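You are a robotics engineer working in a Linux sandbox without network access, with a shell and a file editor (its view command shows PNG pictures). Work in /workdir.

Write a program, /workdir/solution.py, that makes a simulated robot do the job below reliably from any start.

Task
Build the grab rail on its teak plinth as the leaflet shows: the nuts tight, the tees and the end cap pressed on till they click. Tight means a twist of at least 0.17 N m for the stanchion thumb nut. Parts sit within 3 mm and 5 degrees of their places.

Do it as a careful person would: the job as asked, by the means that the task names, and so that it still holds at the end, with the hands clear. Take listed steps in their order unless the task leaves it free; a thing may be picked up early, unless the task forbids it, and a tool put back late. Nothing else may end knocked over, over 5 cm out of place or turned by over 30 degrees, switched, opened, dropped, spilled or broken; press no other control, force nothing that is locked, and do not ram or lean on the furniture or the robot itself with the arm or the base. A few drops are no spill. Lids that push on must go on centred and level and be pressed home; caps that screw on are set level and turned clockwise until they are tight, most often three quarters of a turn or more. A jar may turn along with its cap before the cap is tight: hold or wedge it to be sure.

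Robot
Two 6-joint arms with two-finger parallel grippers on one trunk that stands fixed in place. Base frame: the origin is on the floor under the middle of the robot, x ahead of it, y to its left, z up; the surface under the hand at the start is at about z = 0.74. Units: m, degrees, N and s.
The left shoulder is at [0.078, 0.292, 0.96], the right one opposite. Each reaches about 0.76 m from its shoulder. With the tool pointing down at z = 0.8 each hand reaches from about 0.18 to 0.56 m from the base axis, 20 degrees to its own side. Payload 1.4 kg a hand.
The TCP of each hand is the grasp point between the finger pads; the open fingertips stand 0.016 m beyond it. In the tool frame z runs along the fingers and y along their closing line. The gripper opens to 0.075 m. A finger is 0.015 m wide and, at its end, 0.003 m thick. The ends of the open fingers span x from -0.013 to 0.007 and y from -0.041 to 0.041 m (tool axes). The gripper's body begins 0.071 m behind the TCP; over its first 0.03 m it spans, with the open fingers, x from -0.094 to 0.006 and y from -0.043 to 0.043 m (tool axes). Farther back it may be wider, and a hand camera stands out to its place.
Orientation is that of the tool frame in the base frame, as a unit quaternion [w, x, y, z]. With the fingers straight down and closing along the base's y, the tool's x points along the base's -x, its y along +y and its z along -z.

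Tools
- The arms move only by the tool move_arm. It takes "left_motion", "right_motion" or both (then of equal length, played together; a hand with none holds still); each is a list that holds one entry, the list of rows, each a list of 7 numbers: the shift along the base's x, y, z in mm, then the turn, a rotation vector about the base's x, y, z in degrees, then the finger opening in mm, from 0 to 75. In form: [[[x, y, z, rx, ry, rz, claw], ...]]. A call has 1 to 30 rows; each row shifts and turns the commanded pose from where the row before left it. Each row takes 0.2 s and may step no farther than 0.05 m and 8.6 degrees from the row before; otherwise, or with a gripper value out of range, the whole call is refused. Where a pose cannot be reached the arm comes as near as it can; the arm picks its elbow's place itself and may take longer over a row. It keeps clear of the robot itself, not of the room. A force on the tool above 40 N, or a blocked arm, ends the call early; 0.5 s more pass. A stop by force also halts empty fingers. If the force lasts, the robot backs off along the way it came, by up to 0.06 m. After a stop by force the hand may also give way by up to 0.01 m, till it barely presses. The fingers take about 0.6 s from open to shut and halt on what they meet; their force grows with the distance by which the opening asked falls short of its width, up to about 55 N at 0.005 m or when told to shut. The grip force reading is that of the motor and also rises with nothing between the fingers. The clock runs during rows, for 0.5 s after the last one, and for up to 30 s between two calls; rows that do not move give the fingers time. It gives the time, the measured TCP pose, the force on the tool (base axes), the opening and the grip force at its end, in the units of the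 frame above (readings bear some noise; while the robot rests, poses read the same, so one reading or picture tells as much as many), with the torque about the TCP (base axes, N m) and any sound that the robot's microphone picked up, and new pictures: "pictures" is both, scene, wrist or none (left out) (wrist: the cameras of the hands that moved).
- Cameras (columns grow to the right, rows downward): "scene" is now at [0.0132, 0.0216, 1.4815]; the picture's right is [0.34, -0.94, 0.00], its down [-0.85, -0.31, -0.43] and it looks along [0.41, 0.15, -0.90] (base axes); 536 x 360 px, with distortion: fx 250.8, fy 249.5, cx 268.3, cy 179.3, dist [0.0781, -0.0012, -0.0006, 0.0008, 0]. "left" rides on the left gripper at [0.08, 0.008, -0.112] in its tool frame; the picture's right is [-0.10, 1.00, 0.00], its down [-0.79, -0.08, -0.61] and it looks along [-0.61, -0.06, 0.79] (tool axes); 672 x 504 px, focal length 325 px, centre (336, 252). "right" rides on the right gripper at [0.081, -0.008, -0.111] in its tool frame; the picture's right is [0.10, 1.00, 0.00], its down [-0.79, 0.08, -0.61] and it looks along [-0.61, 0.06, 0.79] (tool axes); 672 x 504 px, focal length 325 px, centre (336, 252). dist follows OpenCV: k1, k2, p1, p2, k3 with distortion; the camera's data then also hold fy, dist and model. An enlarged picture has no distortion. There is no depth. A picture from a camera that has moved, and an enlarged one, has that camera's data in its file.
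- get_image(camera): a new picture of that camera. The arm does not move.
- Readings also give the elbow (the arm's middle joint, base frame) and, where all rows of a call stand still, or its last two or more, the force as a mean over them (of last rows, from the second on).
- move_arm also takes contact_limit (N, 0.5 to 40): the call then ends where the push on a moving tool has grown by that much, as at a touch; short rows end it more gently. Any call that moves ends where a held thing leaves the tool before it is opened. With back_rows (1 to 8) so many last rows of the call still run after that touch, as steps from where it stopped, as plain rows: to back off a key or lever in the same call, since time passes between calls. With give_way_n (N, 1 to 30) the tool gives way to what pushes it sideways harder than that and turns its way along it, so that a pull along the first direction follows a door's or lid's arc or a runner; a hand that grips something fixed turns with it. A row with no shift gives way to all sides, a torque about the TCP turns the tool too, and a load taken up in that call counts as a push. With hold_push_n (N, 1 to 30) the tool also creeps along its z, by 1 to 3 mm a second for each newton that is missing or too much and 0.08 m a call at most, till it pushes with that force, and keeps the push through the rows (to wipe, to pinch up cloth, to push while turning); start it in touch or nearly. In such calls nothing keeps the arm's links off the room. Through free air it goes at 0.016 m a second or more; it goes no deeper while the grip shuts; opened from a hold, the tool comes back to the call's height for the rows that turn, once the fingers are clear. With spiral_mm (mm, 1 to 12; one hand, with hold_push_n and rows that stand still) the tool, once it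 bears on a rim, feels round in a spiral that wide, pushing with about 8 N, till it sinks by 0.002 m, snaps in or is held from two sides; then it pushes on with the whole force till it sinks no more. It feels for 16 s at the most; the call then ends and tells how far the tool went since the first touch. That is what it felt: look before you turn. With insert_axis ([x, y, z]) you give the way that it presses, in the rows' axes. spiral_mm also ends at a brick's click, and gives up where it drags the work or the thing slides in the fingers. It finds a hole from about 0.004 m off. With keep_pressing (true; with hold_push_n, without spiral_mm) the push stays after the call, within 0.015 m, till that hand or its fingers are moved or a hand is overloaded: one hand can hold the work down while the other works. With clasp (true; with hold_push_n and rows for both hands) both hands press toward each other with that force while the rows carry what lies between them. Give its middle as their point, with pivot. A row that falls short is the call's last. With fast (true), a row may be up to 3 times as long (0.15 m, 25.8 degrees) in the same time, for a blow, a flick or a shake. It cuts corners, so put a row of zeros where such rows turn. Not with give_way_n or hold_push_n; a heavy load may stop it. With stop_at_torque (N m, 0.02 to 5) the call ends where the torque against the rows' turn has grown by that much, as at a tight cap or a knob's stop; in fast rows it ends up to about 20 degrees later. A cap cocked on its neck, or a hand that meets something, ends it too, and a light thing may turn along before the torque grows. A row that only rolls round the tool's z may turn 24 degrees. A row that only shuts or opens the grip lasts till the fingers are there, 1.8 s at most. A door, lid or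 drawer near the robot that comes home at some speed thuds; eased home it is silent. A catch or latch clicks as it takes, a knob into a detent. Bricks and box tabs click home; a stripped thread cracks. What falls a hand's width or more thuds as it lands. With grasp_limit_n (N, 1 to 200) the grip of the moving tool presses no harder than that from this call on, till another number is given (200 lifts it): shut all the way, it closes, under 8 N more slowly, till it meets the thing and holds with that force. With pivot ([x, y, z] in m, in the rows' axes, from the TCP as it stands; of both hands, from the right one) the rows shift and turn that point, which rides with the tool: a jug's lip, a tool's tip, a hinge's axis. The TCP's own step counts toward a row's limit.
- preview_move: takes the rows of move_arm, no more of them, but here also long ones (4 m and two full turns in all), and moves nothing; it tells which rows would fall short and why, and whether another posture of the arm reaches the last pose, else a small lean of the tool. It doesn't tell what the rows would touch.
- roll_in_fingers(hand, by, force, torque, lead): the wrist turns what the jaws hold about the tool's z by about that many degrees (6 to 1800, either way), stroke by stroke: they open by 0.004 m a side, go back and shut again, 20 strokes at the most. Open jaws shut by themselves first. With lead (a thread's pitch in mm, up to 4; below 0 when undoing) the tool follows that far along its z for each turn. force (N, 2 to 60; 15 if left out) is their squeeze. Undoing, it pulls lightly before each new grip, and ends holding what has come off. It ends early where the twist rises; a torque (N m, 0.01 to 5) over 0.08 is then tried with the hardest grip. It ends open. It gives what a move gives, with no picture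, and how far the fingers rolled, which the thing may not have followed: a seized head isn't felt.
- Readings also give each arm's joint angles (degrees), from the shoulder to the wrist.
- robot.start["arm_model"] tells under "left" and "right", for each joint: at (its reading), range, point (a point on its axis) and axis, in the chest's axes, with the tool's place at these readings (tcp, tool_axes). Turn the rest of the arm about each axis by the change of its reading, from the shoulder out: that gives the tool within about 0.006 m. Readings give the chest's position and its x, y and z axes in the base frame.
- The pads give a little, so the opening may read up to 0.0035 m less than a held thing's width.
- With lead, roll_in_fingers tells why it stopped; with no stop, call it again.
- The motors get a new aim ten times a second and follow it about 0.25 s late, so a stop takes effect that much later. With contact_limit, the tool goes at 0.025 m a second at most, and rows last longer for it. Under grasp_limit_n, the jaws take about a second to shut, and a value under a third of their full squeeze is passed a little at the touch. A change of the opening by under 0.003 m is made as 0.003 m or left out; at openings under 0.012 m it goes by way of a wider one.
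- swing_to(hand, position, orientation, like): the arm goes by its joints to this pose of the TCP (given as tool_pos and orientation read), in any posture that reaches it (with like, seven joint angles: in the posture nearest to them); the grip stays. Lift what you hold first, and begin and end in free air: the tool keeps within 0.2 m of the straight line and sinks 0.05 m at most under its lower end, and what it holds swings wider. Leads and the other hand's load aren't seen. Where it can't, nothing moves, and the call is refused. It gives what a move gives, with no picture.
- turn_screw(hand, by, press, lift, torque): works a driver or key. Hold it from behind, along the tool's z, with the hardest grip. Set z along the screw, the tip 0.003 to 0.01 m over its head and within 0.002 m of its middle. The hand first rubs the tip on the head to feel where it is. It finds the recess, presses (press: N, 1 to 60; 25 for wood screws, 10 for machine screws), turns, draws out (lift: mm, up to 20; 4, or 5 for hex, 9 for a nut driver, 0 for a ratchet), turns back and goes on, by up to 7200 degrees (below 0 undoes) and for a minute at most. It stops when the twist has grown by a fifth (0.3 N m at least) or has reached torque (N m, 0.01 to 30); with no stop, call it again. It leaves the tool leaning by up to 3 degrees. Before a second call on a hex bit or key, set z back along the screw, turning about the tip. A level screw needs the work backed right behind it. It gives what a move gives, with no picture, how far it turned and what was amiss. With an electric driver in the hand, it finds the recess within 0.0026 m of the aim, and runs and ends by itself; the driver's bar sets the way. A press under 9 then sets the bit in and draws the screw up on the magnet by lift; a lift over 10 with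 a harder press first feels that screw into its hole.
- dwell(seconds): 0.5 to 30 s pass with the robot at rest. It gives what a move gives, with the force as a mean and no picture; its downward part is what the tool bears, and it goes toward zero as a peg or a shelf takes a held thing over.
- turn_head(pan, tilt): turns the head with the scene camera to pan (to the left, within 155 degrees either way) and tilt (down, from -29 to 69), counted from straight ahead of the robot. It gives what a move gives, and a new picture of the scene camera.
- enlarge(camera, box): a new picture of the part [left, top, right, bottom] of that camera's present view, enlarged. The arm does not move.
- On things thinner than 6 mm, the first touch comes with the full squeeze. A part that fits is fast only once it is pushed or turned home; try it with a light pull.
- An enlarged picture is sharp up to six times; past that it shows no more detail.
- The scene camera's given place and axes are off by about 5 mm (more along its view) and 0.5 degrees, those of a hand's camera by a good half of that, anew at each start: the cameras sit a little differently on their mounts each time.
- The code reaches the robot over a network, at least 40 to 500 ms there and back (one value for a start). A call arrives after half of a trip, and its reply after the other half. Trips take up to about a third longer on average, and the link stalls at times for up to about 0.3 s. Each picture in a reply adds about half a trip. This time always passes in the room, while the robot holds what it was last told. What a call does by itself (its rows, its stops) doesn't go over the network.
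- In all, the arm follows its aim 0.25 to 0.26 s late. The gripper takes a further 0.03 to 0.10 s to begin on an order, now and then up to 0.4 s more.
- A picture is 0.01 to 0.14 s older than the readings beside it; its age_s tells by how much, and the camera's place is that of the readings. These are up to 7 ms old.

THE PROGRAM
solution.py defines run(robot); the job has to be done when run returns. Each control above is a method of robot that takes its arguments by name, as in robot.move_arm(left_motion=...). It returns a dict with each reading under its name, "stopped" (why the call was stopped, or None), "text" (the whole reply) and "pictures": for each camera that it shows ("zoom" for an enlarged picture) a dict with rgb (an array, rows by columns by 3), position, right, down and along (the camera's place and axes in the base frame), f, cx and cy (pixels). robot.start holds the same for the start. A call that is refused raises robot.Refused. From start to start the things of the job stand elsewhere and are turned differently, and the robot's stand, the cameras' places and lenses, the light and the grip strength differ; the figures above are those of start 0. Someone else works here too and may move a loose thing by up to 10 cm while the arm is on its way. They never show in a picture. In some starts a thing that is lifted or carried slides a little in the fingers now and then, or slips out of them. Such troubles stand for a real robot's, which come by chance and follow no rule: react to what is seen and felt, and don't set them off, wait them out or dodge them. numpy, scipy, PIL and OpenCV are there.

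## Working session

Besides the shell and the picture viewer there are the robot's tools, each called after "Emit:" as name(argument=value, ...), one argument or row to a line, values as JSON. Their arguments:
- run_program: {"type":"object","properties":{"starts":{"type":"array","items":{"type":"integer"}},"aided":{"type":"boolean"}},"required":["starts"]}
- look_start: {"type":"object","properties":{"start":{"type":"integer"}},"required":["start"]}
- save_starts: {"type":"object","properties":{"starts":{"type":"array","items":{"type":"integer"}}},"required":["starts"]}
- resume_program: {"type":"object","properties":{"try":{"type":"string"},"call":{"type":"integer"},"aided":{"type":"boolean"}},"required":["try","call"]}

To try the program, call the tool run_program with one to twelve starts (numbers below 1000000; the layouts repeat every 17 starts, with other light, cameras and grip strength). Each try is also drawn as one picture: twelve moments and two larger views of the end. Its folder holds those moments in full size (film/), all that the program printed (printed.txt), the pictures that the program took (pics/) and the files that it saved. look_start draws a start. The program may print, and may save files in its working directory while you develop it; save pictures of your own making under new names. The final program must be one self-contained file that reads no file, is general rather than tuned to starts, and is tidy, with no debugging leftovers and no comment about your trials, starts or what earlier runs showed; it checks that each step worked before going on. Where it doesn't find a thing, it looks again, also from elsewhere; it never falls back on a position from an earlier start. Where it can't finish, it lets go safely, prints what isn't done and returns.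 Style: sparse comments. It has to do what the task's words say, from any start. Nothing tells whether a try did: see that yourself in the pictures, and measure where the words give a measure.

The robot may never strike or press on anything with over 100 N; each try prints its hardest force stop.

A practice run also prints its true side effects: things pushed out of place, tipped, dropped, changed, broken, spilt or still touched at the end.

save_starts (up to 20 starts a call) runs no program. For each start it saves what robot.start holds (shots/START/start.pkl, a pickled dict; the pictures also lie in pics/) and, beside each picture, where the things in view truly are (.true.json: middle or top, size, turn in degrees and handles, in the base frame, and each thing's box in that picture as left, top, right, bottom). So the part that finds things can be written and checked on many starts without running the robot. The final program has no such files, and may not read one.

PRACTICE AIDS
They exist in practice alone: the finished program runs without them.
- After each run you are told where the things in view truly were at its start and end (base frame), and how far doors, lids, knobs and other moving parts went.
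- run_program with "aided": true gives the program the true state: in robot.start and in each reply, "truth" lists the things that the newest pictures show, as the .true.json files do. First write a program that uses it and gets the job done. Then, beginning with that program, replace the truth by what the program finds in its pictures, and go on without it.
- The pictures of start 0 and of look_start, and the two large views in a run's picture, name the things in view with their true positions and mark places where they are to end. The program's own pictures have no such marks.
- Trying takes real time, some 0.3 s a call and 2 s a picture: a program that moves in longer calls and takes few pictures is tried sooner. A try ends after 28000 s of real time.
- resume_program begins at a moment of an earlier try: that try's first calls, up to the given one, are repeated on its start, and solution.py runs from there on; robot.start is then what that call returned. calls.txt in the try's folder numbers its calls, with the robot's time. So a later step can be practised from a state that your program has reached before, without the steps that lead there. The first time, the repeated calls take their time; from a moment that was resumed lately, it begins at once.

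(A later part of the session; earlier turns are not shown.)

```bash
cd /workdir; cat src/e_world.py src/b_shapes.py
```

```text
# ---------------------------------------------------------------- the things and the room

class Kind:
    """A sort of thing: the ways it can lie, and where fingers may pinch it.

    rests: (pose on a level top, period of its turn there). pinches: (point, axis, width, place between the fingers);
    the fingers close along that axis or, on a round thing, across it."""

    def __init__(self, name, shape, rests, pinches=(), round_=False, squeeze=200, bias=0.15, weight=0.0):
        self.name, self.shape, self.rests, self.pinches = name, shape, rests, pinches
        self.round, self.squeeze, self.bias, self.weight = round_, squeeze, bias, weight


def lying(height, axis, degrees):
    return shift(z=height * MM) @ turn(axis, degrees)


FLAT = np.eye(4)
KINDS = {kind.name: kind for kind in [
    Kind('plinth', PLINTH, [(FLAT, 180)]),
    Kind('rest', REST, [(FLAT, 180)]),
    Kind('leaflet', LEAFLET, [(FLAT, 180)]),
    Kind('pad', PAD, [(FLAT, 180)], [((x, 0, 4), EY, 42, (0, 13)) for x in (0, -14, 14, -28, 28)]),
    Kind('stanchion', STANCHION, [(FLAT, 180)], [((0, 0, 48), EZ, 22, (-2, 2))], True),
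    Kind('nut', NUT, [(FLAT, 0)], [((0, 0, h), EZ, 24.6, (0, z)) for h, z in ((9, 8.5), (9, 11.5), (11, 13))], True, bias=1.5),
    Kind('tee', TEE, [(lying(15, EY, 90), 360), (lying(35, EY, 0), 180)], [((0, 0, 0), EY, 40, (-3, 3)), ((0, 0, -10), EZ, 50, (-3, 3))]),
    Kind('cap', CAP, [(FLAT, 0)], [((0, 0, 9), EZ, 29, (-1, 10))], True, 40),
    Kind('grip', GRIP, [(lying(16, EY, 0), 180)], [((0, y, 0), EY, 32, (-2, 5)) for y in (-25, -12, -36, 0, 12, 25, 36)], True, 20),
    Kind('tube', TUBE, [(lying(12.5, EX, 0.7), 360)], [((0, y, 0), EY, 22, (-2, 7)) for y in (-112, -100, -124, -88, -136, -76, -64)], True, bias=0.5, weight=3.7),
]}


class Thing:
    """A thing on the table, in a hand (grip: its pose in the tool frame) or on the plinth (seat: its pose there)."""

    def __init__(self, name, T):
        self.name, self.kind, self.shape = name, KINDS[name], KINDS[name].shape
        self.pose, self.grip, self.seat, self.share = T, None, None, 0.0

    @property
    def middle(self):
        return apply(self.pose, self.shape.middle)


class Grasp:
    """A tool pose in a thing's frame; drawn back by over, the fingertips are clear of the thing."""

    def __init__(self, tool, width, cost, over=0.0):
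        self.tool, self.width, self.cost, self.over = tool, width, cost, over
        self.opening = min(75, width + 15)


def pointing(closing, pitch=0.0):
    """Tool orientation with the fingers closing along a level line; pitch leans the hand toward its camera's side."""
    return turn(EZ, heading(closing) - 90) @ turn(EY, 180 - pitch)


def grasps(kind, T):
    """The ways to pinch a thing that lies at T. The fingers close level, or rolled a little about a lying round thing."""
    floor, top = np.sort(apply(T, kind.shape.points)[:, 2])[[0, -1]]
    found = []
    for rank, (point, axis, width, (x, z)) in enumerate(kind.pinches):
        axis = T[:3, :3] @ axis
        if kind.round and abs(axis[2]) > 0.95:
            lines = [(rot(EZ * a * DEG) @ EY, 0) for a in range(0, 360, 10)]
        elif abs(axis[2]) > 0.3:
            lines = []
        elif kind.round:
            lines = [(side * np.cross(axis, EZ), roll) for side in SIDES for roll in range(-30, 31, 10)]
        else:
            lines = [(side * axis, 0) for side in SIDES]
        for (line, roll), pitch in itertools.product(lines, (*range(-40, 41, 5), 44, 47, 50, 52, 54, 55.5)):
            tool = shift(*apply(T, np.multiply(point, MM))) @ turn(axis, roll) @ pointing(line, pitch) @ shift(-x * MM, 0, -z * MM)
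            tool[2, 3] += max(0, floor + 1.0 * MM - apply(tool, FINGERTIPS)[:, 2].min())
            over = (top + 7 * MM - apply(tool, FINGERTIPS)[:, 2].min()) / -tool[2, 2]
            found.append(Grasp(inv(T) @ tool, width, (pitch / 25) ** 2 + (roll / 15) ** 2 + kind.bias * rank, over))
    return found


def hand_parts(arm, claw):
    """The shapes of a hand and their poses in its tool frame."""
    return ([(shape, shift(y=side * claw / 2 * MM)) for shape, side in zip(FINGERS, SIDES)]
            + [(PALM, FLAT), (LENS, arm.mount)])


def link_points(points):
    """The middles of balls that cover an arm, whose forearm begins with a bracket that stands out from the elbow."""
    shoulder, elbow, knuckle = (points[..., k:k + 1, :] for k in (1, 2, 3))
    side = np.cross(elbow - shoulder, knuckle - elbow)
    side /= np.linalg.norm(side, axis=-1, keepdims=True)
    out = np.cross(knuckle - elbow, side)
    bend = elbow + 0.057 * (knuckle - elbow) + 0.231 * out
    return np.concatenate([(shoulder + elbow) / 2, elbow, bend + 0.04 * out + np.array([[-25 * MM], [25 * MM]]) * side,
                           bend + (knuckle - bend) * np.linspace(0.2, 1, 5)[:, None], points[..., 4:6, :]], -2)


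class World:
    def __init__(self, arms):
        self.arms, self.things, self.clutter = arms, [], []
        self.corner = np.array([0.22, 0.34])
        # How far from where the head sees things the hands find them.
        self.skew = np.zeros(3)

    def all(self, name):
        return [thing for thing in self.things if thing.name == name]

    def one(self, name):
        if not self.all(name):
            raise Missing(f'no {name} is to be seen')
        return self.all(name)[0]

    @property
    def plinth(self):
        return self.one('plinth')

    def mounted(self):
        return [thing for thing in self.things if thing.seat is not None]

    def settle(self):
        """Moves what is mounted with the plinth, and what is held with its hand."""
        for thing in self.mounted():
            thing.pose = self.plinth.pose @ thing.seat
        for arm in self.arms:
            if arm.load:
                arm.load.pose = arm.tool() @ arm.load.grip

    def obstacles(self, arm, skip=(), alone=False):
        """Shapes, poses and the room to leave round them."""
        self.settle()
        found = [(ROBOT_PLATE, FLAT, 6 * MM), (ROBOT_MAST, FLAT, 6 * MM), (STAIR, shift(*self.corner, TABLE), 12 * MM)]
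        found += [(thing.shape, thing.pose, 10 * MM if thing.name == 'leaflet' else 0.0)
                  for thing in self.things if thing is not arm.load and thing not in skip]
        found += [(shape, shift(*self.skew), 3 * MM) for shape in self.clutter]
        for other in self.arms:
            if other is not arm and not alone:
                found += self.arm_shapes(other, other.q, other.claw)
        return found

    def arm_shapes(self, arm, q, claw):
        tool, points = arm.true_chain(q)
        return ([(shape, tool @ T, 6 * MM) for shape, T in hand_parts(arm, claw)]
                + [(BALL, pose(point), 0.0) for point in link_points(points)])

    def clearance(self, arm, q, claw, obstacles, load=None, most=30 * MM):
        """For rows of joint angles, the least distance from the arm and its load (shape, grip) to anything; with no claw, fingers aside."""
        tool, points = arm.true_chain(np.atleast_2d(q))
        parts = (hand_parts(arm, 0)[2:] if claw is None else hand_parts(arm, claw)) + ([load] if load else [])
        skin = np.vstack([apply(T, shape.skin) for shape, T in parts])
        links = link_points(points)
        P = np.concatenate([skin @ tool[:, :3, :3].transpose(0, 2, 1) + tool[:, None, :3, 3], links], 1)
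        radius = np.concatenate([np.full(len(shape.skin), 3 * MM if shape in (PALM, LENS) else 0) for shape, _ in parts]
                                + [np.full(links.shape[1], 48 * MM)])
        least = np.minimum(P[..., 2] - TABLE - radius, most)
        low, high = P.min(1), P.max(1)
        for shape, T, room in obstacles:
            corners = apply(T, box(*zip(shape.low / MM, shape.high / MM)))
            a, b = corners.min(0) - room - most, corners.max(0) + room + most
            rows = np.flatnonzero(np.all((high > a - 48 * MM) & (low < b + 48 * MM), 1))
            row, column = np.nonzero(np.all((P[rows] + radius[:, None] > a) & (P[rows] - radius[:, None] < b), -1))
            if len(row):
                row = rows[row]
                near = apply(inv(T), P[row, column])
                distance = np.min([solid.distance(near) for solid in shape.solids], 0) - room - radius[column]
                least[row, column] = np.minimum(least[row, column], distance)
        # The robot keeps its hands off its own plate by the poses that it reads.
        read, skin = arm.chain(np.atleast_2d(q))[0], np.vstack([apply(arm.mount, LENS.points), PALM.skin[::3]])
        plate = ROBOT_PLATE.solids[0].distance(skin @ read[:, :3, :3].transpose(0, 2, 1) + read[:, None, :3, 3])
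        return np.minimum(least.min(1), plate.min(1) - 4 * MM)

    def route(self, arm, goal, margin=14 * MM):
        """Joint waypoints to the goal that keep clear of everything, as low as that allows."""
        start, obstacles = arm.middle(), self.obstacles(arm)
        load = (arm.load.shape, arm.load.grip) if arm.load else None
        claw = arm.width if arm.load else max(arm.claw, arm.width)
        ends = self.clearance(arm, [start, goal], claw, obstacles, load) - 1.5 * MM

        def raised(q, height):
            up = arm.solve(shift(z=height) @ arm.true_chain(q)[0])
            return np.clip(up if up[2] > 20 * DEG else q - np.eye(6)[1] * height / 0.6, arm.limits[0] + 4 * DEG, arm.limits[1] - 4 * DEG)

        def detours():
            yield []
            for height in np.array([25, 50, 75, 105, 140, 190]) * MM:
                level = max(arm.true_chain(q)[0][2, 3] for q in (start, goal))
                rise = [level + height - arm.true_chain(q)[0][2, 3] - 25 * MM for q in (start, goal)]
                yield [raised(q, h) for q, h in zip((start, goal), rise) if h > 5 * MM]
            random = np.random.default_rng(0)
            for trial in range(600):
                up = [raised(q, random.uniform(0, 0.1)) if trial % 3 else q + random.normal(size=6) * 6 * DEG for q in (start, goal)]
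                via = (up[0] + up[1]) / 2 + (np.array([0, -12, -5, 0, 0, 0]) + random.normal(size=6) * (8 + trial / 15)) * DEG
                vias = [via] if trial % 2 else [np.r_[via[:5], q[5]] for q in up]
                yield [q for q in (up[0], *vias, up[1]) if arm.room(q) > 2]

        for detour in detours():
            waypoints = [start, *detour, goal]
            if np.isnan(waypoints).any():
                continue
            path = np.vstack([start, arm.steps(waypoints, 14, 4)])
            run = np.r_[0, np.cumsum(np.linalg.norm(np.diff(arm.chain(path)[0][:, :3, 3], axis=0), axis=1))]
            need = np.minimum(margin, np.minimum(ends[0] + 0.2 * run, ends[1] + 0.2 * (run[-1] - run)))
            if all((self.clearance(arm, path[k::4], claw, obstacles, load) >= need[k::4]).all() for k in (2, 0, 1, 3) if len(path) > k):
                return waypoints[1:]
        if margin > 6 * MM:
            return self.route(arm, goal, 5 * MM)
        raise Failed(f'no clear way for the {arm.name} arm')


# ---------------------------------------------------------------- shapes (sizes in mm)

class Solid:
    """A convex body; look names the look of its outline, or is None if it only hides things."""

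    def __init__(self, points, look=None):
        hull = ConvexHull(points)
        self.points, self.look = hull.points[hull.vertices], look
        self.planes = np.unique(hull.equations.round(5), axis=0)
        self.faces = hull.points[hull.simplices]

    def hides(self, eye, P, margin):
        a = self.planes[:, :3] @ eye + self.planes[:, 3] - margin
        b = (P - eye) @ self.planes[:, :3].T
        t = -a / np.where(np.abs(b) < 1e-12, 1e-12, b)
        return np.maximum(np.where(b < 0, t, 0).max(1), 0) < np.minimum(np.where(b >= 0, t, 1).min(1), 1)

    def distance(self, P):
        return (P @ self.planes[:, :3].T + self.planes[:, 3]).max(-1)

    def skin(self, spacing):
        points = [self.points]
        for face in self.faces:
            n = math.ceil(np.linalg.norm(face - np.roll(face, 1, 0), axis=1).max() / (0.6 * spacing))
            points.append(np.array([(i, j, n - i - j) for i in range(n + 1) for j in range(n + 1 - i)]) @ face / n)
        points = np.vstack(points)
        return points[np.unique(np.round(points / spacing), axis=0, return_index=True)[1]]


class Shape:
    """Convex solids, and rims: circles that show as edges from the side their normal points to."""

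    def __init__(self, solids, rims=(), spacing=6 * MM):
        self.solids, self.rims, self.spacing = list(solids), list(rims), spacing
        self.points = np.vstack([solid.points for solid in self.solids])
        self.low, self.high = self.points.min(0), self.points.max(0)
        self.middle, self.radius = (self.low + self.high) / 2, norm(self.high - self.low) / 2

    def skin(self):
        return np.vstack([solid.skin(self.spacing) for solid in self.solids])


def assembled(parts):
    return Shape([Solid(apply(T, solid.points), solid.look) for shape, T in parts for solid in shape.solids],
                 [(apply(T, points), T[:3, :3] @ normal, look) for shape, T in parts for points, normal, look in shape.rims])


def circle(radius, z, x=0.0, y=0.0, n=32):
    a = np.arange(n) * 2 * math.pi / n
    return np.c_[x + radius * np.cos(a), y + radius * np.sin(a), np.full(n, z)] * MM


def lathe(profile, x=0.0, y=0.0, n=32):
    return np.vstack([circle(radius, z, x, y, n) for radius, z in profile])


def along_y(points):
    return points[:, [1, 2, 0]]


def box(x, y, z):
    return np.array(list(itertools.product(x, y, z))) * MM


def rounded_box(x, y, z, radius):
    ball = np.array([v for v in itertools.product((-2, -1, 0, 1, 2), repeat=3) if max(map(abs, v)) == 2], float)
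    ball *= radius * MM / np.linalg.norm(ball, axis=1)[:, None]
    inner = box(*[(a + radius, b - radius) for a, b in (x, y, z)])
    return (inner[:, None] + ball).reshape(-1, 3)


def finger(side):
    """Slices of a finger: tool z, back edge, thickness."""
    slices = [(16.5, -5, 3), (0, -22, 7), (-22, -43, 13), (-38, -62, 19), (-52, -95, 24), (-68, -95, 24)]
    return Shape([Solid(np.vstack([box((back, 7), (0, side * thick), (z,)) for z, back, thick in pair]))
                  for pair in (slices[:3], slices[2:4], slices[3:])], spacing=5 * MM)


SIDES = (1, -1)
FINGERS = [finger(side) for side in SIDES]
FINGERTIPS = box((-5, 7), (0,), (15.8,))
FINGER_EDGE = np.array([(7.2, 12.4, -25), (7.1, 7.1, -12), (6.9, 2.4, 15.3), (5.8, 0, 15.8), (-5.9, -0.3, 14.4), (-32.5, 0.6, -17)]) * MM
FINGER_LOOKS = [Shape([Solid(box((0, 5), (0, side * 2), (0, 10)))], [(FINGER_EDGE * (1, side, 1), -EZ, 'dark')]) for side in SIDES]
PALM = Shape([Solid(box((-95, 7), (-43, 43), (-90, -60))), Solid(box((-90, -68), (-16, 16), (-107, -88))),
              Solid(lathe([(30, -150), (30, -88)], -43, 0, 12))], spacing=12 * MM)
LENS = Shape([Solid(box((-12, 12), (-12, 12), (-16, 10))), Solid(box((-4, 4), (-4, 4), (-8, 0)) + np.repeat(
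    [[0, 0, 0], [0.009, 0.075, 0.055]], 4, axis=0))], spacing=8 * MM)
BALL = Shape([Solid(rounded_box((-55, 55), (-55, 55), (-55, 55), 55))])

PLINTH_TOP, STUD_TOP, PAD_TOP, PLATE_TOP, POST_TOP, RAIL_HEIGHT = 23, 46, 31, 34.5, 97, 112.2
PLINTH = Shape([Solid(rounded_box((-72, 72), (-140, 140), (5, PLINTH_TOP), 3.4), 'warm')]
               + [Solid(lathe([(3.1, PLINTH_TOP), (3.1, 44.6), (1.8, STUD_TOP)], 50 * a, 100 * b, 12), 'stud')
                  for a in SIDES for b in SIDES])
PAD = Shape([Solid(box((-66, 66), (-21, 21), (0, 8)), 'dark')], [(circle(3.75, 8, 50 * a), EZ, 'any') for a in SIDES])
STANCHION = Shape([Solid(box((-64, 64), (-19, 19), (0, 3.5)), 'any'), Solid(lathe([(11, 8.5), (11, 64), (9, 66)]), 'any'),
                   Solid(lathe([(16, 3.5), (12, 8.5)]))],
                  [(circle(3.75, 3.5, 50 * a), EZ, 'any') for a in SIDES] + [(circle(9, 66), EZ, 'any'), (circle(16, 3.5), EZ, 'any')])
# Glare or distance can wash the nut's colour out.
NUT, PALE_NUT = (Shape([Solid(lathe([(11.95, 4), (12.45, 4.5), (12.45, 13.5), (11.95, 14)]), look), Solid(lathe([(7, 0), (7, 4)]))],
                       [(circle(hole, 14), EZ, 'any')]) for look, hole in (('gold', 3.6), ('any', 3.2)))
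TEE = Shape([Solid(along_y(lathe([(15, -20), (15, 20)])), 'any'), Solid(lathe([(14.8, -35), (14.8, -14)]), 'any')],
            [(along_y(circle(12, 18.5 * a)), a * EY, 'any') for a in SIDES] + [(along_y(circle(15, 20 * a)), a * EY, 'any') for a in SIDES]
            + [(circle(11.5, -33.5), -EZ, 'any'), (circle(14.8, -35), -EZ, 'any')])
CAP = Shape([Solid(lathe([(14.5, 0), (14.5, 15.4), (12.1, 21.3), (5, 25.5)]), 'dark')])
GRIP = Shape([Solid(along_y(lathe([(16, -76), (16, 76)])), 'any')], [(along_y(circle(12.5, 74.5 * a)), a * EY, 'any') for a in SIDES])
# The tube's flanks mirror the table, so that it may look thinner than it is.
TUBE_LOOKS = [Shape([Solid(along_y(lathe(part)), 'any') for part in (
    [(8.4, -260), (r, -256.5), (r, -190)], [(r, -190), (r, -100)], [(r, -100), (r, 0)], [(14.5, 0), (14.5, 15), (12.1, 20.8), (5, 25)])],
    [(along_y(circle(14.5, 0)), -EY, 'any')]) for r in (11, 10, 9)]
TUBE = TUBE_LOOKS[0]
REST = Shape([Solid(box((-52, 52), (-100, 100), (0, 6)), 'any')]
             + [Solid(box((x - half, x + half), (55 * a - 6, 55 * a + 6), (6, top)))
                for a in SIDES for x, half, top in ((-29, 20, 26), (29, 25, 31))])
LEAFLET = Shape([Solid(np.vstack([box((-96, 96), (-210, 210), (0,)), box((0,), (-210, 210), (265,))]), 'any')])

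ROBOT_PLATE = Shape([Solid(box((-70, 155.5), (-408, 408), (870, 893)), 'any')])
ROBOT_MAST = Shape([Solid(box((-100, 20), (-45, 45), (893, 1550)))])
# The stair's handrail and its post, from the table's near left corner.
STAIR = Shape([Solid(box((-25, 35), (25, 85), (-740, 340))),
               Solid(np.vstack([box((x,), (25, 85), (285 + 0.77 * x, 375 + 0.77 * x)) for x in (-25, 800)]))])
```

```bash
cd /workdir; cat src/f_sight.py; cat solution.py; cat dev/full.py; ls dev
```

```text
# ---------------------------------------------------------------- seeing with the hands

def spread(shift_mm, height_mm, tilt_deg, turn_deg):
    return np.array([shift_mm * MM, shift_mm * MM, height_mm * MM, tilt_deg * DEG, tilt_deg * DEG, turn_deg * DEG])


def level_frame(T, shape):
    """A frame in a thing's middle with the base's axes."""
    return pose(apply(T, shape.middle))


def turned(T, shape, degrees):
    middle = level_frame(T, shape)
    return middle @ turn(EZ, degrees) @ inv(middle) @ T


def resting(kind, T):
    """The way of lying that is nearest to a pose, and the period of its turn."""
    return max(kind.rests, key=lambda rest: rest[0][2, :3] @ T[2, :3])


def settled(kind, T):
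    """The pose into which a thing falls that is set down a little tipped."""
    rest = resting(kind, T)[0]
    R = rot(np.cross(T[:3, :3] @ rest[2, :3], EZ)) @ T[:3, :3]
    corner = min(kind.shape.points, key=lambda point: T[2, :3] @ point)
    return pose(apply(T, corner) - R @ corner, R) if T[2, :3] @ rest[2, :3] < 0.9999 else T


def fullest(fits):
    """The fit with the most edge points found and the fewest missed; the first where they are about equal."""
    return max(fits, key=lambda fit: fit.count * (1.5 - 0.5 / max(fit.share, 0.1)) + (fit is fits[0]))


class Calibrator:
    """A Kalman filter over both arms' calibration and the plinth's place, fed with views of the plinth."""

    def __init__(self, arms):
        self.arms, self.views = arms, {arm: 0 for arm in arms}
        self.place = np.zeros(3)
        self.covariance = np.diag(np.r_[CALIBRATION_SPREAD, CALIBRATION_SPREAD, 0, 0, 0] ** 2)

    def forget_place(self, T, shift_mm, turn_deg):
        self.place = np.r_[T[:2, 3], heading(T[:3, 0]) * DEG]
        self.covariance[-3:], self.covariance[:, -3:] = 0, 0
        self.loosen(shift_mm, turn_deg)

    def loosen(self, shift_mm, turn_deg):
        self.covariance[-3:, -3:] += np.diag(np.array([shift_mm * MM, shift_mm * MM, turn_deg * DEG]) ** 2)

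    def update(self, arm, fit, fingers=False):
        """Takes in a view of the plinth, or of the hand's own fingers; gives their most likely pose in that camera."""
        size = len(CALIBRATION)
        own = np.r_[np.arange(size) + size * self.arms.index(arm), -3, -2, -1]
        prior = np.r_[self.arms[0].calibration, self.arms[1].calibration, self.place]

        def error(x):
            seen = inv(arm.camera_mount(x[:size])) if fingers else inv(arm.camera(x[:size])) @ pose((*x[-3:-1], TABLE), rot(EZ * x[-1]))
            E = inv(fit.seen) @ seen
            return np.r_[E[:3, 3], rotvec(E[:3, :3])]

        state = prior
        for _ in range(3 if self.views[arm] < 3 else 1):
            e = error(state[own])
            H = np.zeros((6, len(prior)))
            H[:, own] = np.array([(error(state[own] + d) - e) / 1e-5 for d in np.eye(len(own)) * 1e-5]).T
            joints = H[:, own[:6]]
            noise = fit.covariance + joints @ joints.T * (0.08 * DEG) ** 2 + np.diag(spread(0.4, 0.4, 0.12, 0.08) ** 2)
            surprise = -e - H @ (prior - state)
            if self.views[arm] >= 3 and surprise @ np.linalg.solve(H @ self.covariance @ H.T + noise, surprise) > 30:
                self.loosen(50, 20)
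                noise = 4 * noise
            total = H @ self.covariance @ H.T + noise
            gain = np.linalg.solve(total, H @ self.covariance).T
            state = prior + gain @ surprise
        self.covariance = self.covariance - gain @ H @ self.covariance
        self.arms[0].calibration, self.arms[1].calibration, self.place = state[:size], state[size:-3], state[-3:]
        self.views[arm] += not fingers
        return fit.seen @ twist(-fit.covariance @ np.linalg.solve(total, surprise))

    def plinth(self):
        return pose((*self.place[:2], TABLE), rot(EZ * self.place[2]))


class Sight:
    """Measures things in the hand cameras' pictures."""

    def __init__(self, body, world):
        self.body, self.world, self.calibrator = body, world, Calibrator(body.arms)
        self.sights = [EX, EZ]

    def blockers(self, skip):
        self.world.settle()
        found = [(thing.shape, thing.pose, (-0.5 if thing.name in ('plinth', 'rest') or thing.seat is not None else 1.5) * MM)
                 for thing in self.world.things if thing not in skip]
        for arm in self.body.arms:
            found += [(shape, arm.tool() @ T, 2 * MM) for shape, T in hand_parts(arm, arm.width)[:3]]
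        return found + [(ROBOT_PLATE, FLAT, 5 * MM)]

    def fingers(self, arm, view):
        """Learns how the camera sits on the hand."""
        parts = [(shape, shift(y=side * arm.width / 2 * MM)) for shape, side in zip(FINGER_LOOKS, SIDES)]
        fit = fullest([Fit(view, arm.tool(), parts, spread(7, 7, 1.2, 1.2), reaches) for reaches in ((2.5, 1.5, 1), (8, 5, 2.5, 1.5, 1))])
        if fit.share > 0.5:
            self.calibrator.update(arm, fit, fingers=True)
            view.pose = arm.camera()
        note('   fingers', fit.share, arm.calibration[15:21] / UNITS)

    def plinth(self, arm, view, reach=25 * MM, learn=True):
        """Measures the plinth with all that is mounted on it, searching within reach if it is not where it was.

        Unless it is to learn from it, it only places the view by the plinth."""
        plinth, mounted = self.world.plinth, self.world.mounted()
        blockers, frame = self.blockers([plinth, *mounted]), self.calibrator.plinth()
        parts = [(PLINTH, FLAT)] + [(thing.shape, thing.seat) for thing in mounted]
        rough = self.calibrator.views.get(arm, 0) < 3
        spreads = spread(15, 10, 3, 4) if rough else spread(6, 2.5, 0.6, 2)
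        fit = None if rough else Fit(view, frame, parts, spreads, (5, 3, 1.5, 1), blockers)
        if rough or fit.share < 0.62:
            frame = slide(view, assembled(parts), [frame @ turn(EZ, a) for a in np.arange(-5, 6, 2.5)], reach, blockers)[0][1]
            other = Fit(view, frame, parts, spreads, (25, 16, 10, 6, 4, 2.5, 1.5, 1) if rough else (8, 4, 2.5, 1.5, 1), blockers)
            fit = other if rough or other.share > fit.share else fit
        if fit.share < (0.42 if fit.count > 120 else 0.5) or fit.count < 30:
            return False
        if not learn:
            view.pose = plinth.pose @ inv(fit.seen)
            return True
        seen = self.calibrator.update(arm, fit)
        view.pose = arm.camera()
        plinth.pose = view.pose @ seen
        self.world.settle()
        return True

    def loose(self, view, thing, reach, turn_deg):
        """Measures a thing that lies about where it is thought to."""
        blockers, period = self.blockers([thing]), resting(thing.kind, thing.pose)[1]
        step = min(10, 2.5 * MM / thing.shape.radius / DEG)
        count = int(min(turn_deg, period / 2) / step)
        poses, fits = [turned(thing.pose, thing.shape, step * k) for k in range(-count, count + 1)], []
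        for shape in dict(nut=(NUT, PALE_NUT), tube=TUBE_LOOKS).get(thing.name, [thing.shape]):
            for _, T in slide(view, shape, poses, reach, blockers)[:2] + [(0, thing.pose)]:
                frame = level_frame(T, shape)
                fit = Fit(view, frame, [(shape, inv(frame) @ T)], spread(4, 1.5, 0.4, 6 if period else 1e-3), (3, 2, 1.2, 0.8, 0.4), blockers)
                fits.append((fit.share, fit.count, fit.pose @ inv(frame) @ T))
        share, count, T = max(fits, key=lambda item: item[0])
        if share < 0.4 or count < 12:
            return False
        # The tube's ends hardly show from so near.
        thing.pose = T @ shift(y=(inv(T) @ thing.pose)[1, 3] * (thing.name == 'tube'))
        return True

    def seated(self, view, thing, offsets=((0, 0, 0),)):
        """Measures a mounted thing, trying these offsets (mm) from its seat; gives its pose on the plinth, or None."""
        shape, blockers, plinth = thing.shape, self.blockers([thing]), self.world.plinth.pose
        fits = []
        for offset in offsets:
            T = plinth @ shift(*np.multiply(offset, MM)) @ thing.seat
            frame = level_frame(T, shape)
            fit = Fit(view, frame, [(shape, inv(frame) @ T)], spread(0.8, 2, 1, 1e-3 if thing.name == 'nut' else 3), (2.5, 1.5, 0.8, 0.4), blockers)
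            fits.append((fit.share, fit.count, inv(plinth) @ fit.pose @ inv(frame) @ T))
        share, count, T = max(fits, key=lambda item: item[0])
        return T if share > 0.5 and count > 8 else None

    def held(self, arm, view):
        """Measures how a thing sits in the fingers, where it may have slid or turned. The tube only shows that from the side."""
        thing, tool = arm.load, arm.tool()
        if thing.name == 'tube':
            return True
        frame, blockers = tool @ shift(z=6 * MM), self.blockers([thing])
        part = [(thing.shape, inv(frame) @ tool @ thing.grip)]
        small = thing.shape.radius < 30 * MM
        spreads = np.array([3 * MM, 1.5 * MM, 1.5 * MM, 0.7 * DEG, (1 if small else 2.5) * DEG, (0.5 if small else 2) * DEG])
        fit = Fit(view, frame, part, spreads, (3, 1.5, 0.8, 0.4), blockers)
        if (kept := fit.share) < thing.share - 0.06:
            slips = [shift(x * MM, 0, z * MM) @ turn(EY, tip) for x, z, tip in itertools.product((-5, 0, 5), (0, 5, 10), (0, -9, 9))]
            for slip in slips[::3] if small else slips:
                other = Fit(view, frame @ slip, part, spreads * (1, 1, 2, 1, 2, 2), (6, 4, 2.5, 1.5, 0.8, 0.4), blockers)
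                fit = other if other.share > max(fit.share + 0.03, kept + 0.1) and other.count > 0.7 * fit.count else fit
                if fit.share > thing.share:
                    break
        if fit.share < 0.5 or fit.count < 8:
            return False
        thing.grip, thing.share = inv(tool) @ fit.pose @ part[0][1], fit.share
        self.world.settle()
        return True

    def rod(self, view, tube, y, across, reach):
        """Searches for the tube across its axis in one direction, turning it about its point y, and then along it (mm)."""
        axis, blockers = tube.pose[:3, 1], self.blockers([tube])
        normal = np.cross(across, axis) / norm(np.cross(across, axis))
        frame = pose(apply(tube.pose, (0, y * MM, 0)), np.c_[np.cross(axis, normal), axis, normal])
        seat, spreads = inv(frame) @ tube.pose, np.array([3 * MM, 2 * MM if reach else 1e-6, 1e-6, 1e-6, 1e-6, 1.5 * DEG])

        def best(starts, shapes):
            return fullest([Fit(view, frame @ start, [(shape, seat)], spreads, (3, 2, 1.2, 0.8), blockers) for shape in shapes for start in starts])

        for shifts, tips in (((0, -4, 4), (0, -2, 2)), (range(-8, 9, 4), range(-12, 13, 2) if reach else range(-4, 5, 2))):
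            fit = best([shift(x * MM, 0.1) @ turn(EZ, tip) @ shift(y=-0.1) for x in shifts for tip in tips], [TUBE] if reach else TUBE_LOOKS)
            if fit.share > 0.62:
                break
        frame = fit.pose
        fit = best([shift(y=along * MM) for along in sorted(range(-reach, reach + 1, 4), key=abs)], [fit.parts[0][0]])
        return fit.pose @ seat if fit.share > 0.45 and fit.count > 12 else None

    def watched(self, arm, view):
        """Measures the tube in one hand in a picture of the other, in the direction that the view before could not tell."""
        tube = arm.load
        sight = (apply(tube.pose, (0, -220 * MM, 0)) - view.pose[:3, 3]) * (1, 0, 1)
        sight /= norm(sight)
        self.sights = [self.sights[int(abs(sight @ self.sights[1]) < 0.92)], sight]
        T = self.rod(view, tube, -220, self.sights[0] if abs(sight @ self.sights[0]) < 0.92 else np.cross(sight, EY), 20 * int(sight[0] > 0.6))
        if T is not None:
            tube.grip = inv(arm.tool()) @ T
            self.world.settle()
        return T is not None

    def in_tees(self, view, tube):
        """Measures how far in the tube lies, and how it is turned in the left tee."""
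        blockers, frame = self.blockers([tube]), self.world.plinth.pose @ shift(0, 100 * MM, RAIL_HEIGHT * MM)
        seat, spreads = inv(frame) @ tube.pose, np.array([MM, 2 * MM, 1e-6, 1e-6, 1e-6, 0.7 * DEG])
        fit = fullest([Fit(view, frame @ turn(EZ, yaw) @ shift(y=y * MM), [(shape, seat)], spreads, (3, 2, 1.2, 0.8), blockers)
                       for shape in TUBE_LOOKS for y in (0, -4, 4) for yaw in (0, -1.5, 1.5, -3, 3)])
        if fit.share < 0.42 or fit.count < 12:
            return False
        tube.pose = fit.pose @ seat
        tube.seat = inv(self.world.plinth.pose) @ tube.pose
        return True

    def grip_offset(self, view):
        """How far (mm) the leather's middle lies from that between the tees; None if its two ends do not show."""
        rail, along = inv(view.pose) @ self.world.plinth.pose @ shift(z=RAIL_HEIGHT * MM), np.arange(-92, 92.1, 0.25)
        toward = inv(rail)[:3, 3] * (1, 0, 1)
        lines = np.array([rot(EY * a * DEG) @ toward * 16 / norm(toward) + np.outer(along, EY) for a in range(-20, 21, 5)])
        red, green, _ = view.sample(view.project(apply(rail, lines * MM))).mean(0).T + 8
        warmth = np.log(red / green)
        leather, steel = np.median(warmth[np.abs(along) < 70]), np.median(warmth[np.abs(along) > 83])
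        bare = along[(warmth < (leather + steel) / 2) & (np.abs(along) > 66)]
        ends = np.array([bare[bare < 0].max(initial=-99), bare[bare > 0].min(initial=99)])
        note('grip ends', ends, '%.2f %.2f' % (leather, steel))
        return ends.mean() if leather > steel + 0.1 and abs(ends[1] - ends[0] - 152) < 4 else None
import glob,traceback
for _f in sorted(glob.glob('/workdir/src/*.py'))+['/workdir/dev/harness.py']: exec(compile(open(_f).read(),_f,'exec'))
def run(robot):
    h=boot(robot,'052_start%s/ck_8.pkl'); record_zooms()
    stud=box((50, -50), (100, -100), (0,))[[0, 2, 1, 3]][2]
    h.attempt(h.set_nut,stud,tries=1)
    note('sizes',[ (t['name'],t['size']) for t in h.robot.truth])
    h.attempt(h.set_tee,1,tries=2)
    h.attempt(h.set_tee,-1,tries=2)
    cap=h.world.one('cap')
    m=h.moves(cap,cap.pose,[(cap.pose,0)],[h.right]); h.approach(m.arm,cap,m.grasp); h.pick(m.arm,cap,m.grasp)
    h.sight.held(m.arm,h.look(m.arm,cap))
    h.put_down(m.arm,cap.pose@FLAT if False else m.place)
import glob,traceback
for _f in sorted(glob.glob('/workdir/src/*.py'))+['/workdir/dev/harness.py']: exec(compile(open(_f).read(),_f,'exec'))
def run(robot):
    global SPY
    SPY=robot=Spy(robot); h=Job(robot)
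    h.wake(); h.build()
    note('END',[(t['name'],t['centre'],t['yaw']) for t in robot.truth if t['name'] in NAMES])
an2.py
bl.py
build.py
cal.pkl
cal1.py
cal2.py
cal3.py
fing.py
fing2.py
fing3.py
full.py
geo1.py
geo2.py
harness.py
kin0.py
lay.py
mk.sh
mock.py
n.sh
off.py
p1.py
p2.py
p3.py
p4.py
p5.py
p6.py
p_survey.py
pic.sh
probe_base.py
reach.py
reach2.py
rest.py
stair.py
sub.py
sv.py
sv2.py
sv3.py
t.sh
t_arm.py
t_arm2.py
t_ik.py
t_survey.py
util.py
v.py
win.py
win2.py
z1.py
z2.py
z3.py
zo.py
zo2.py
```

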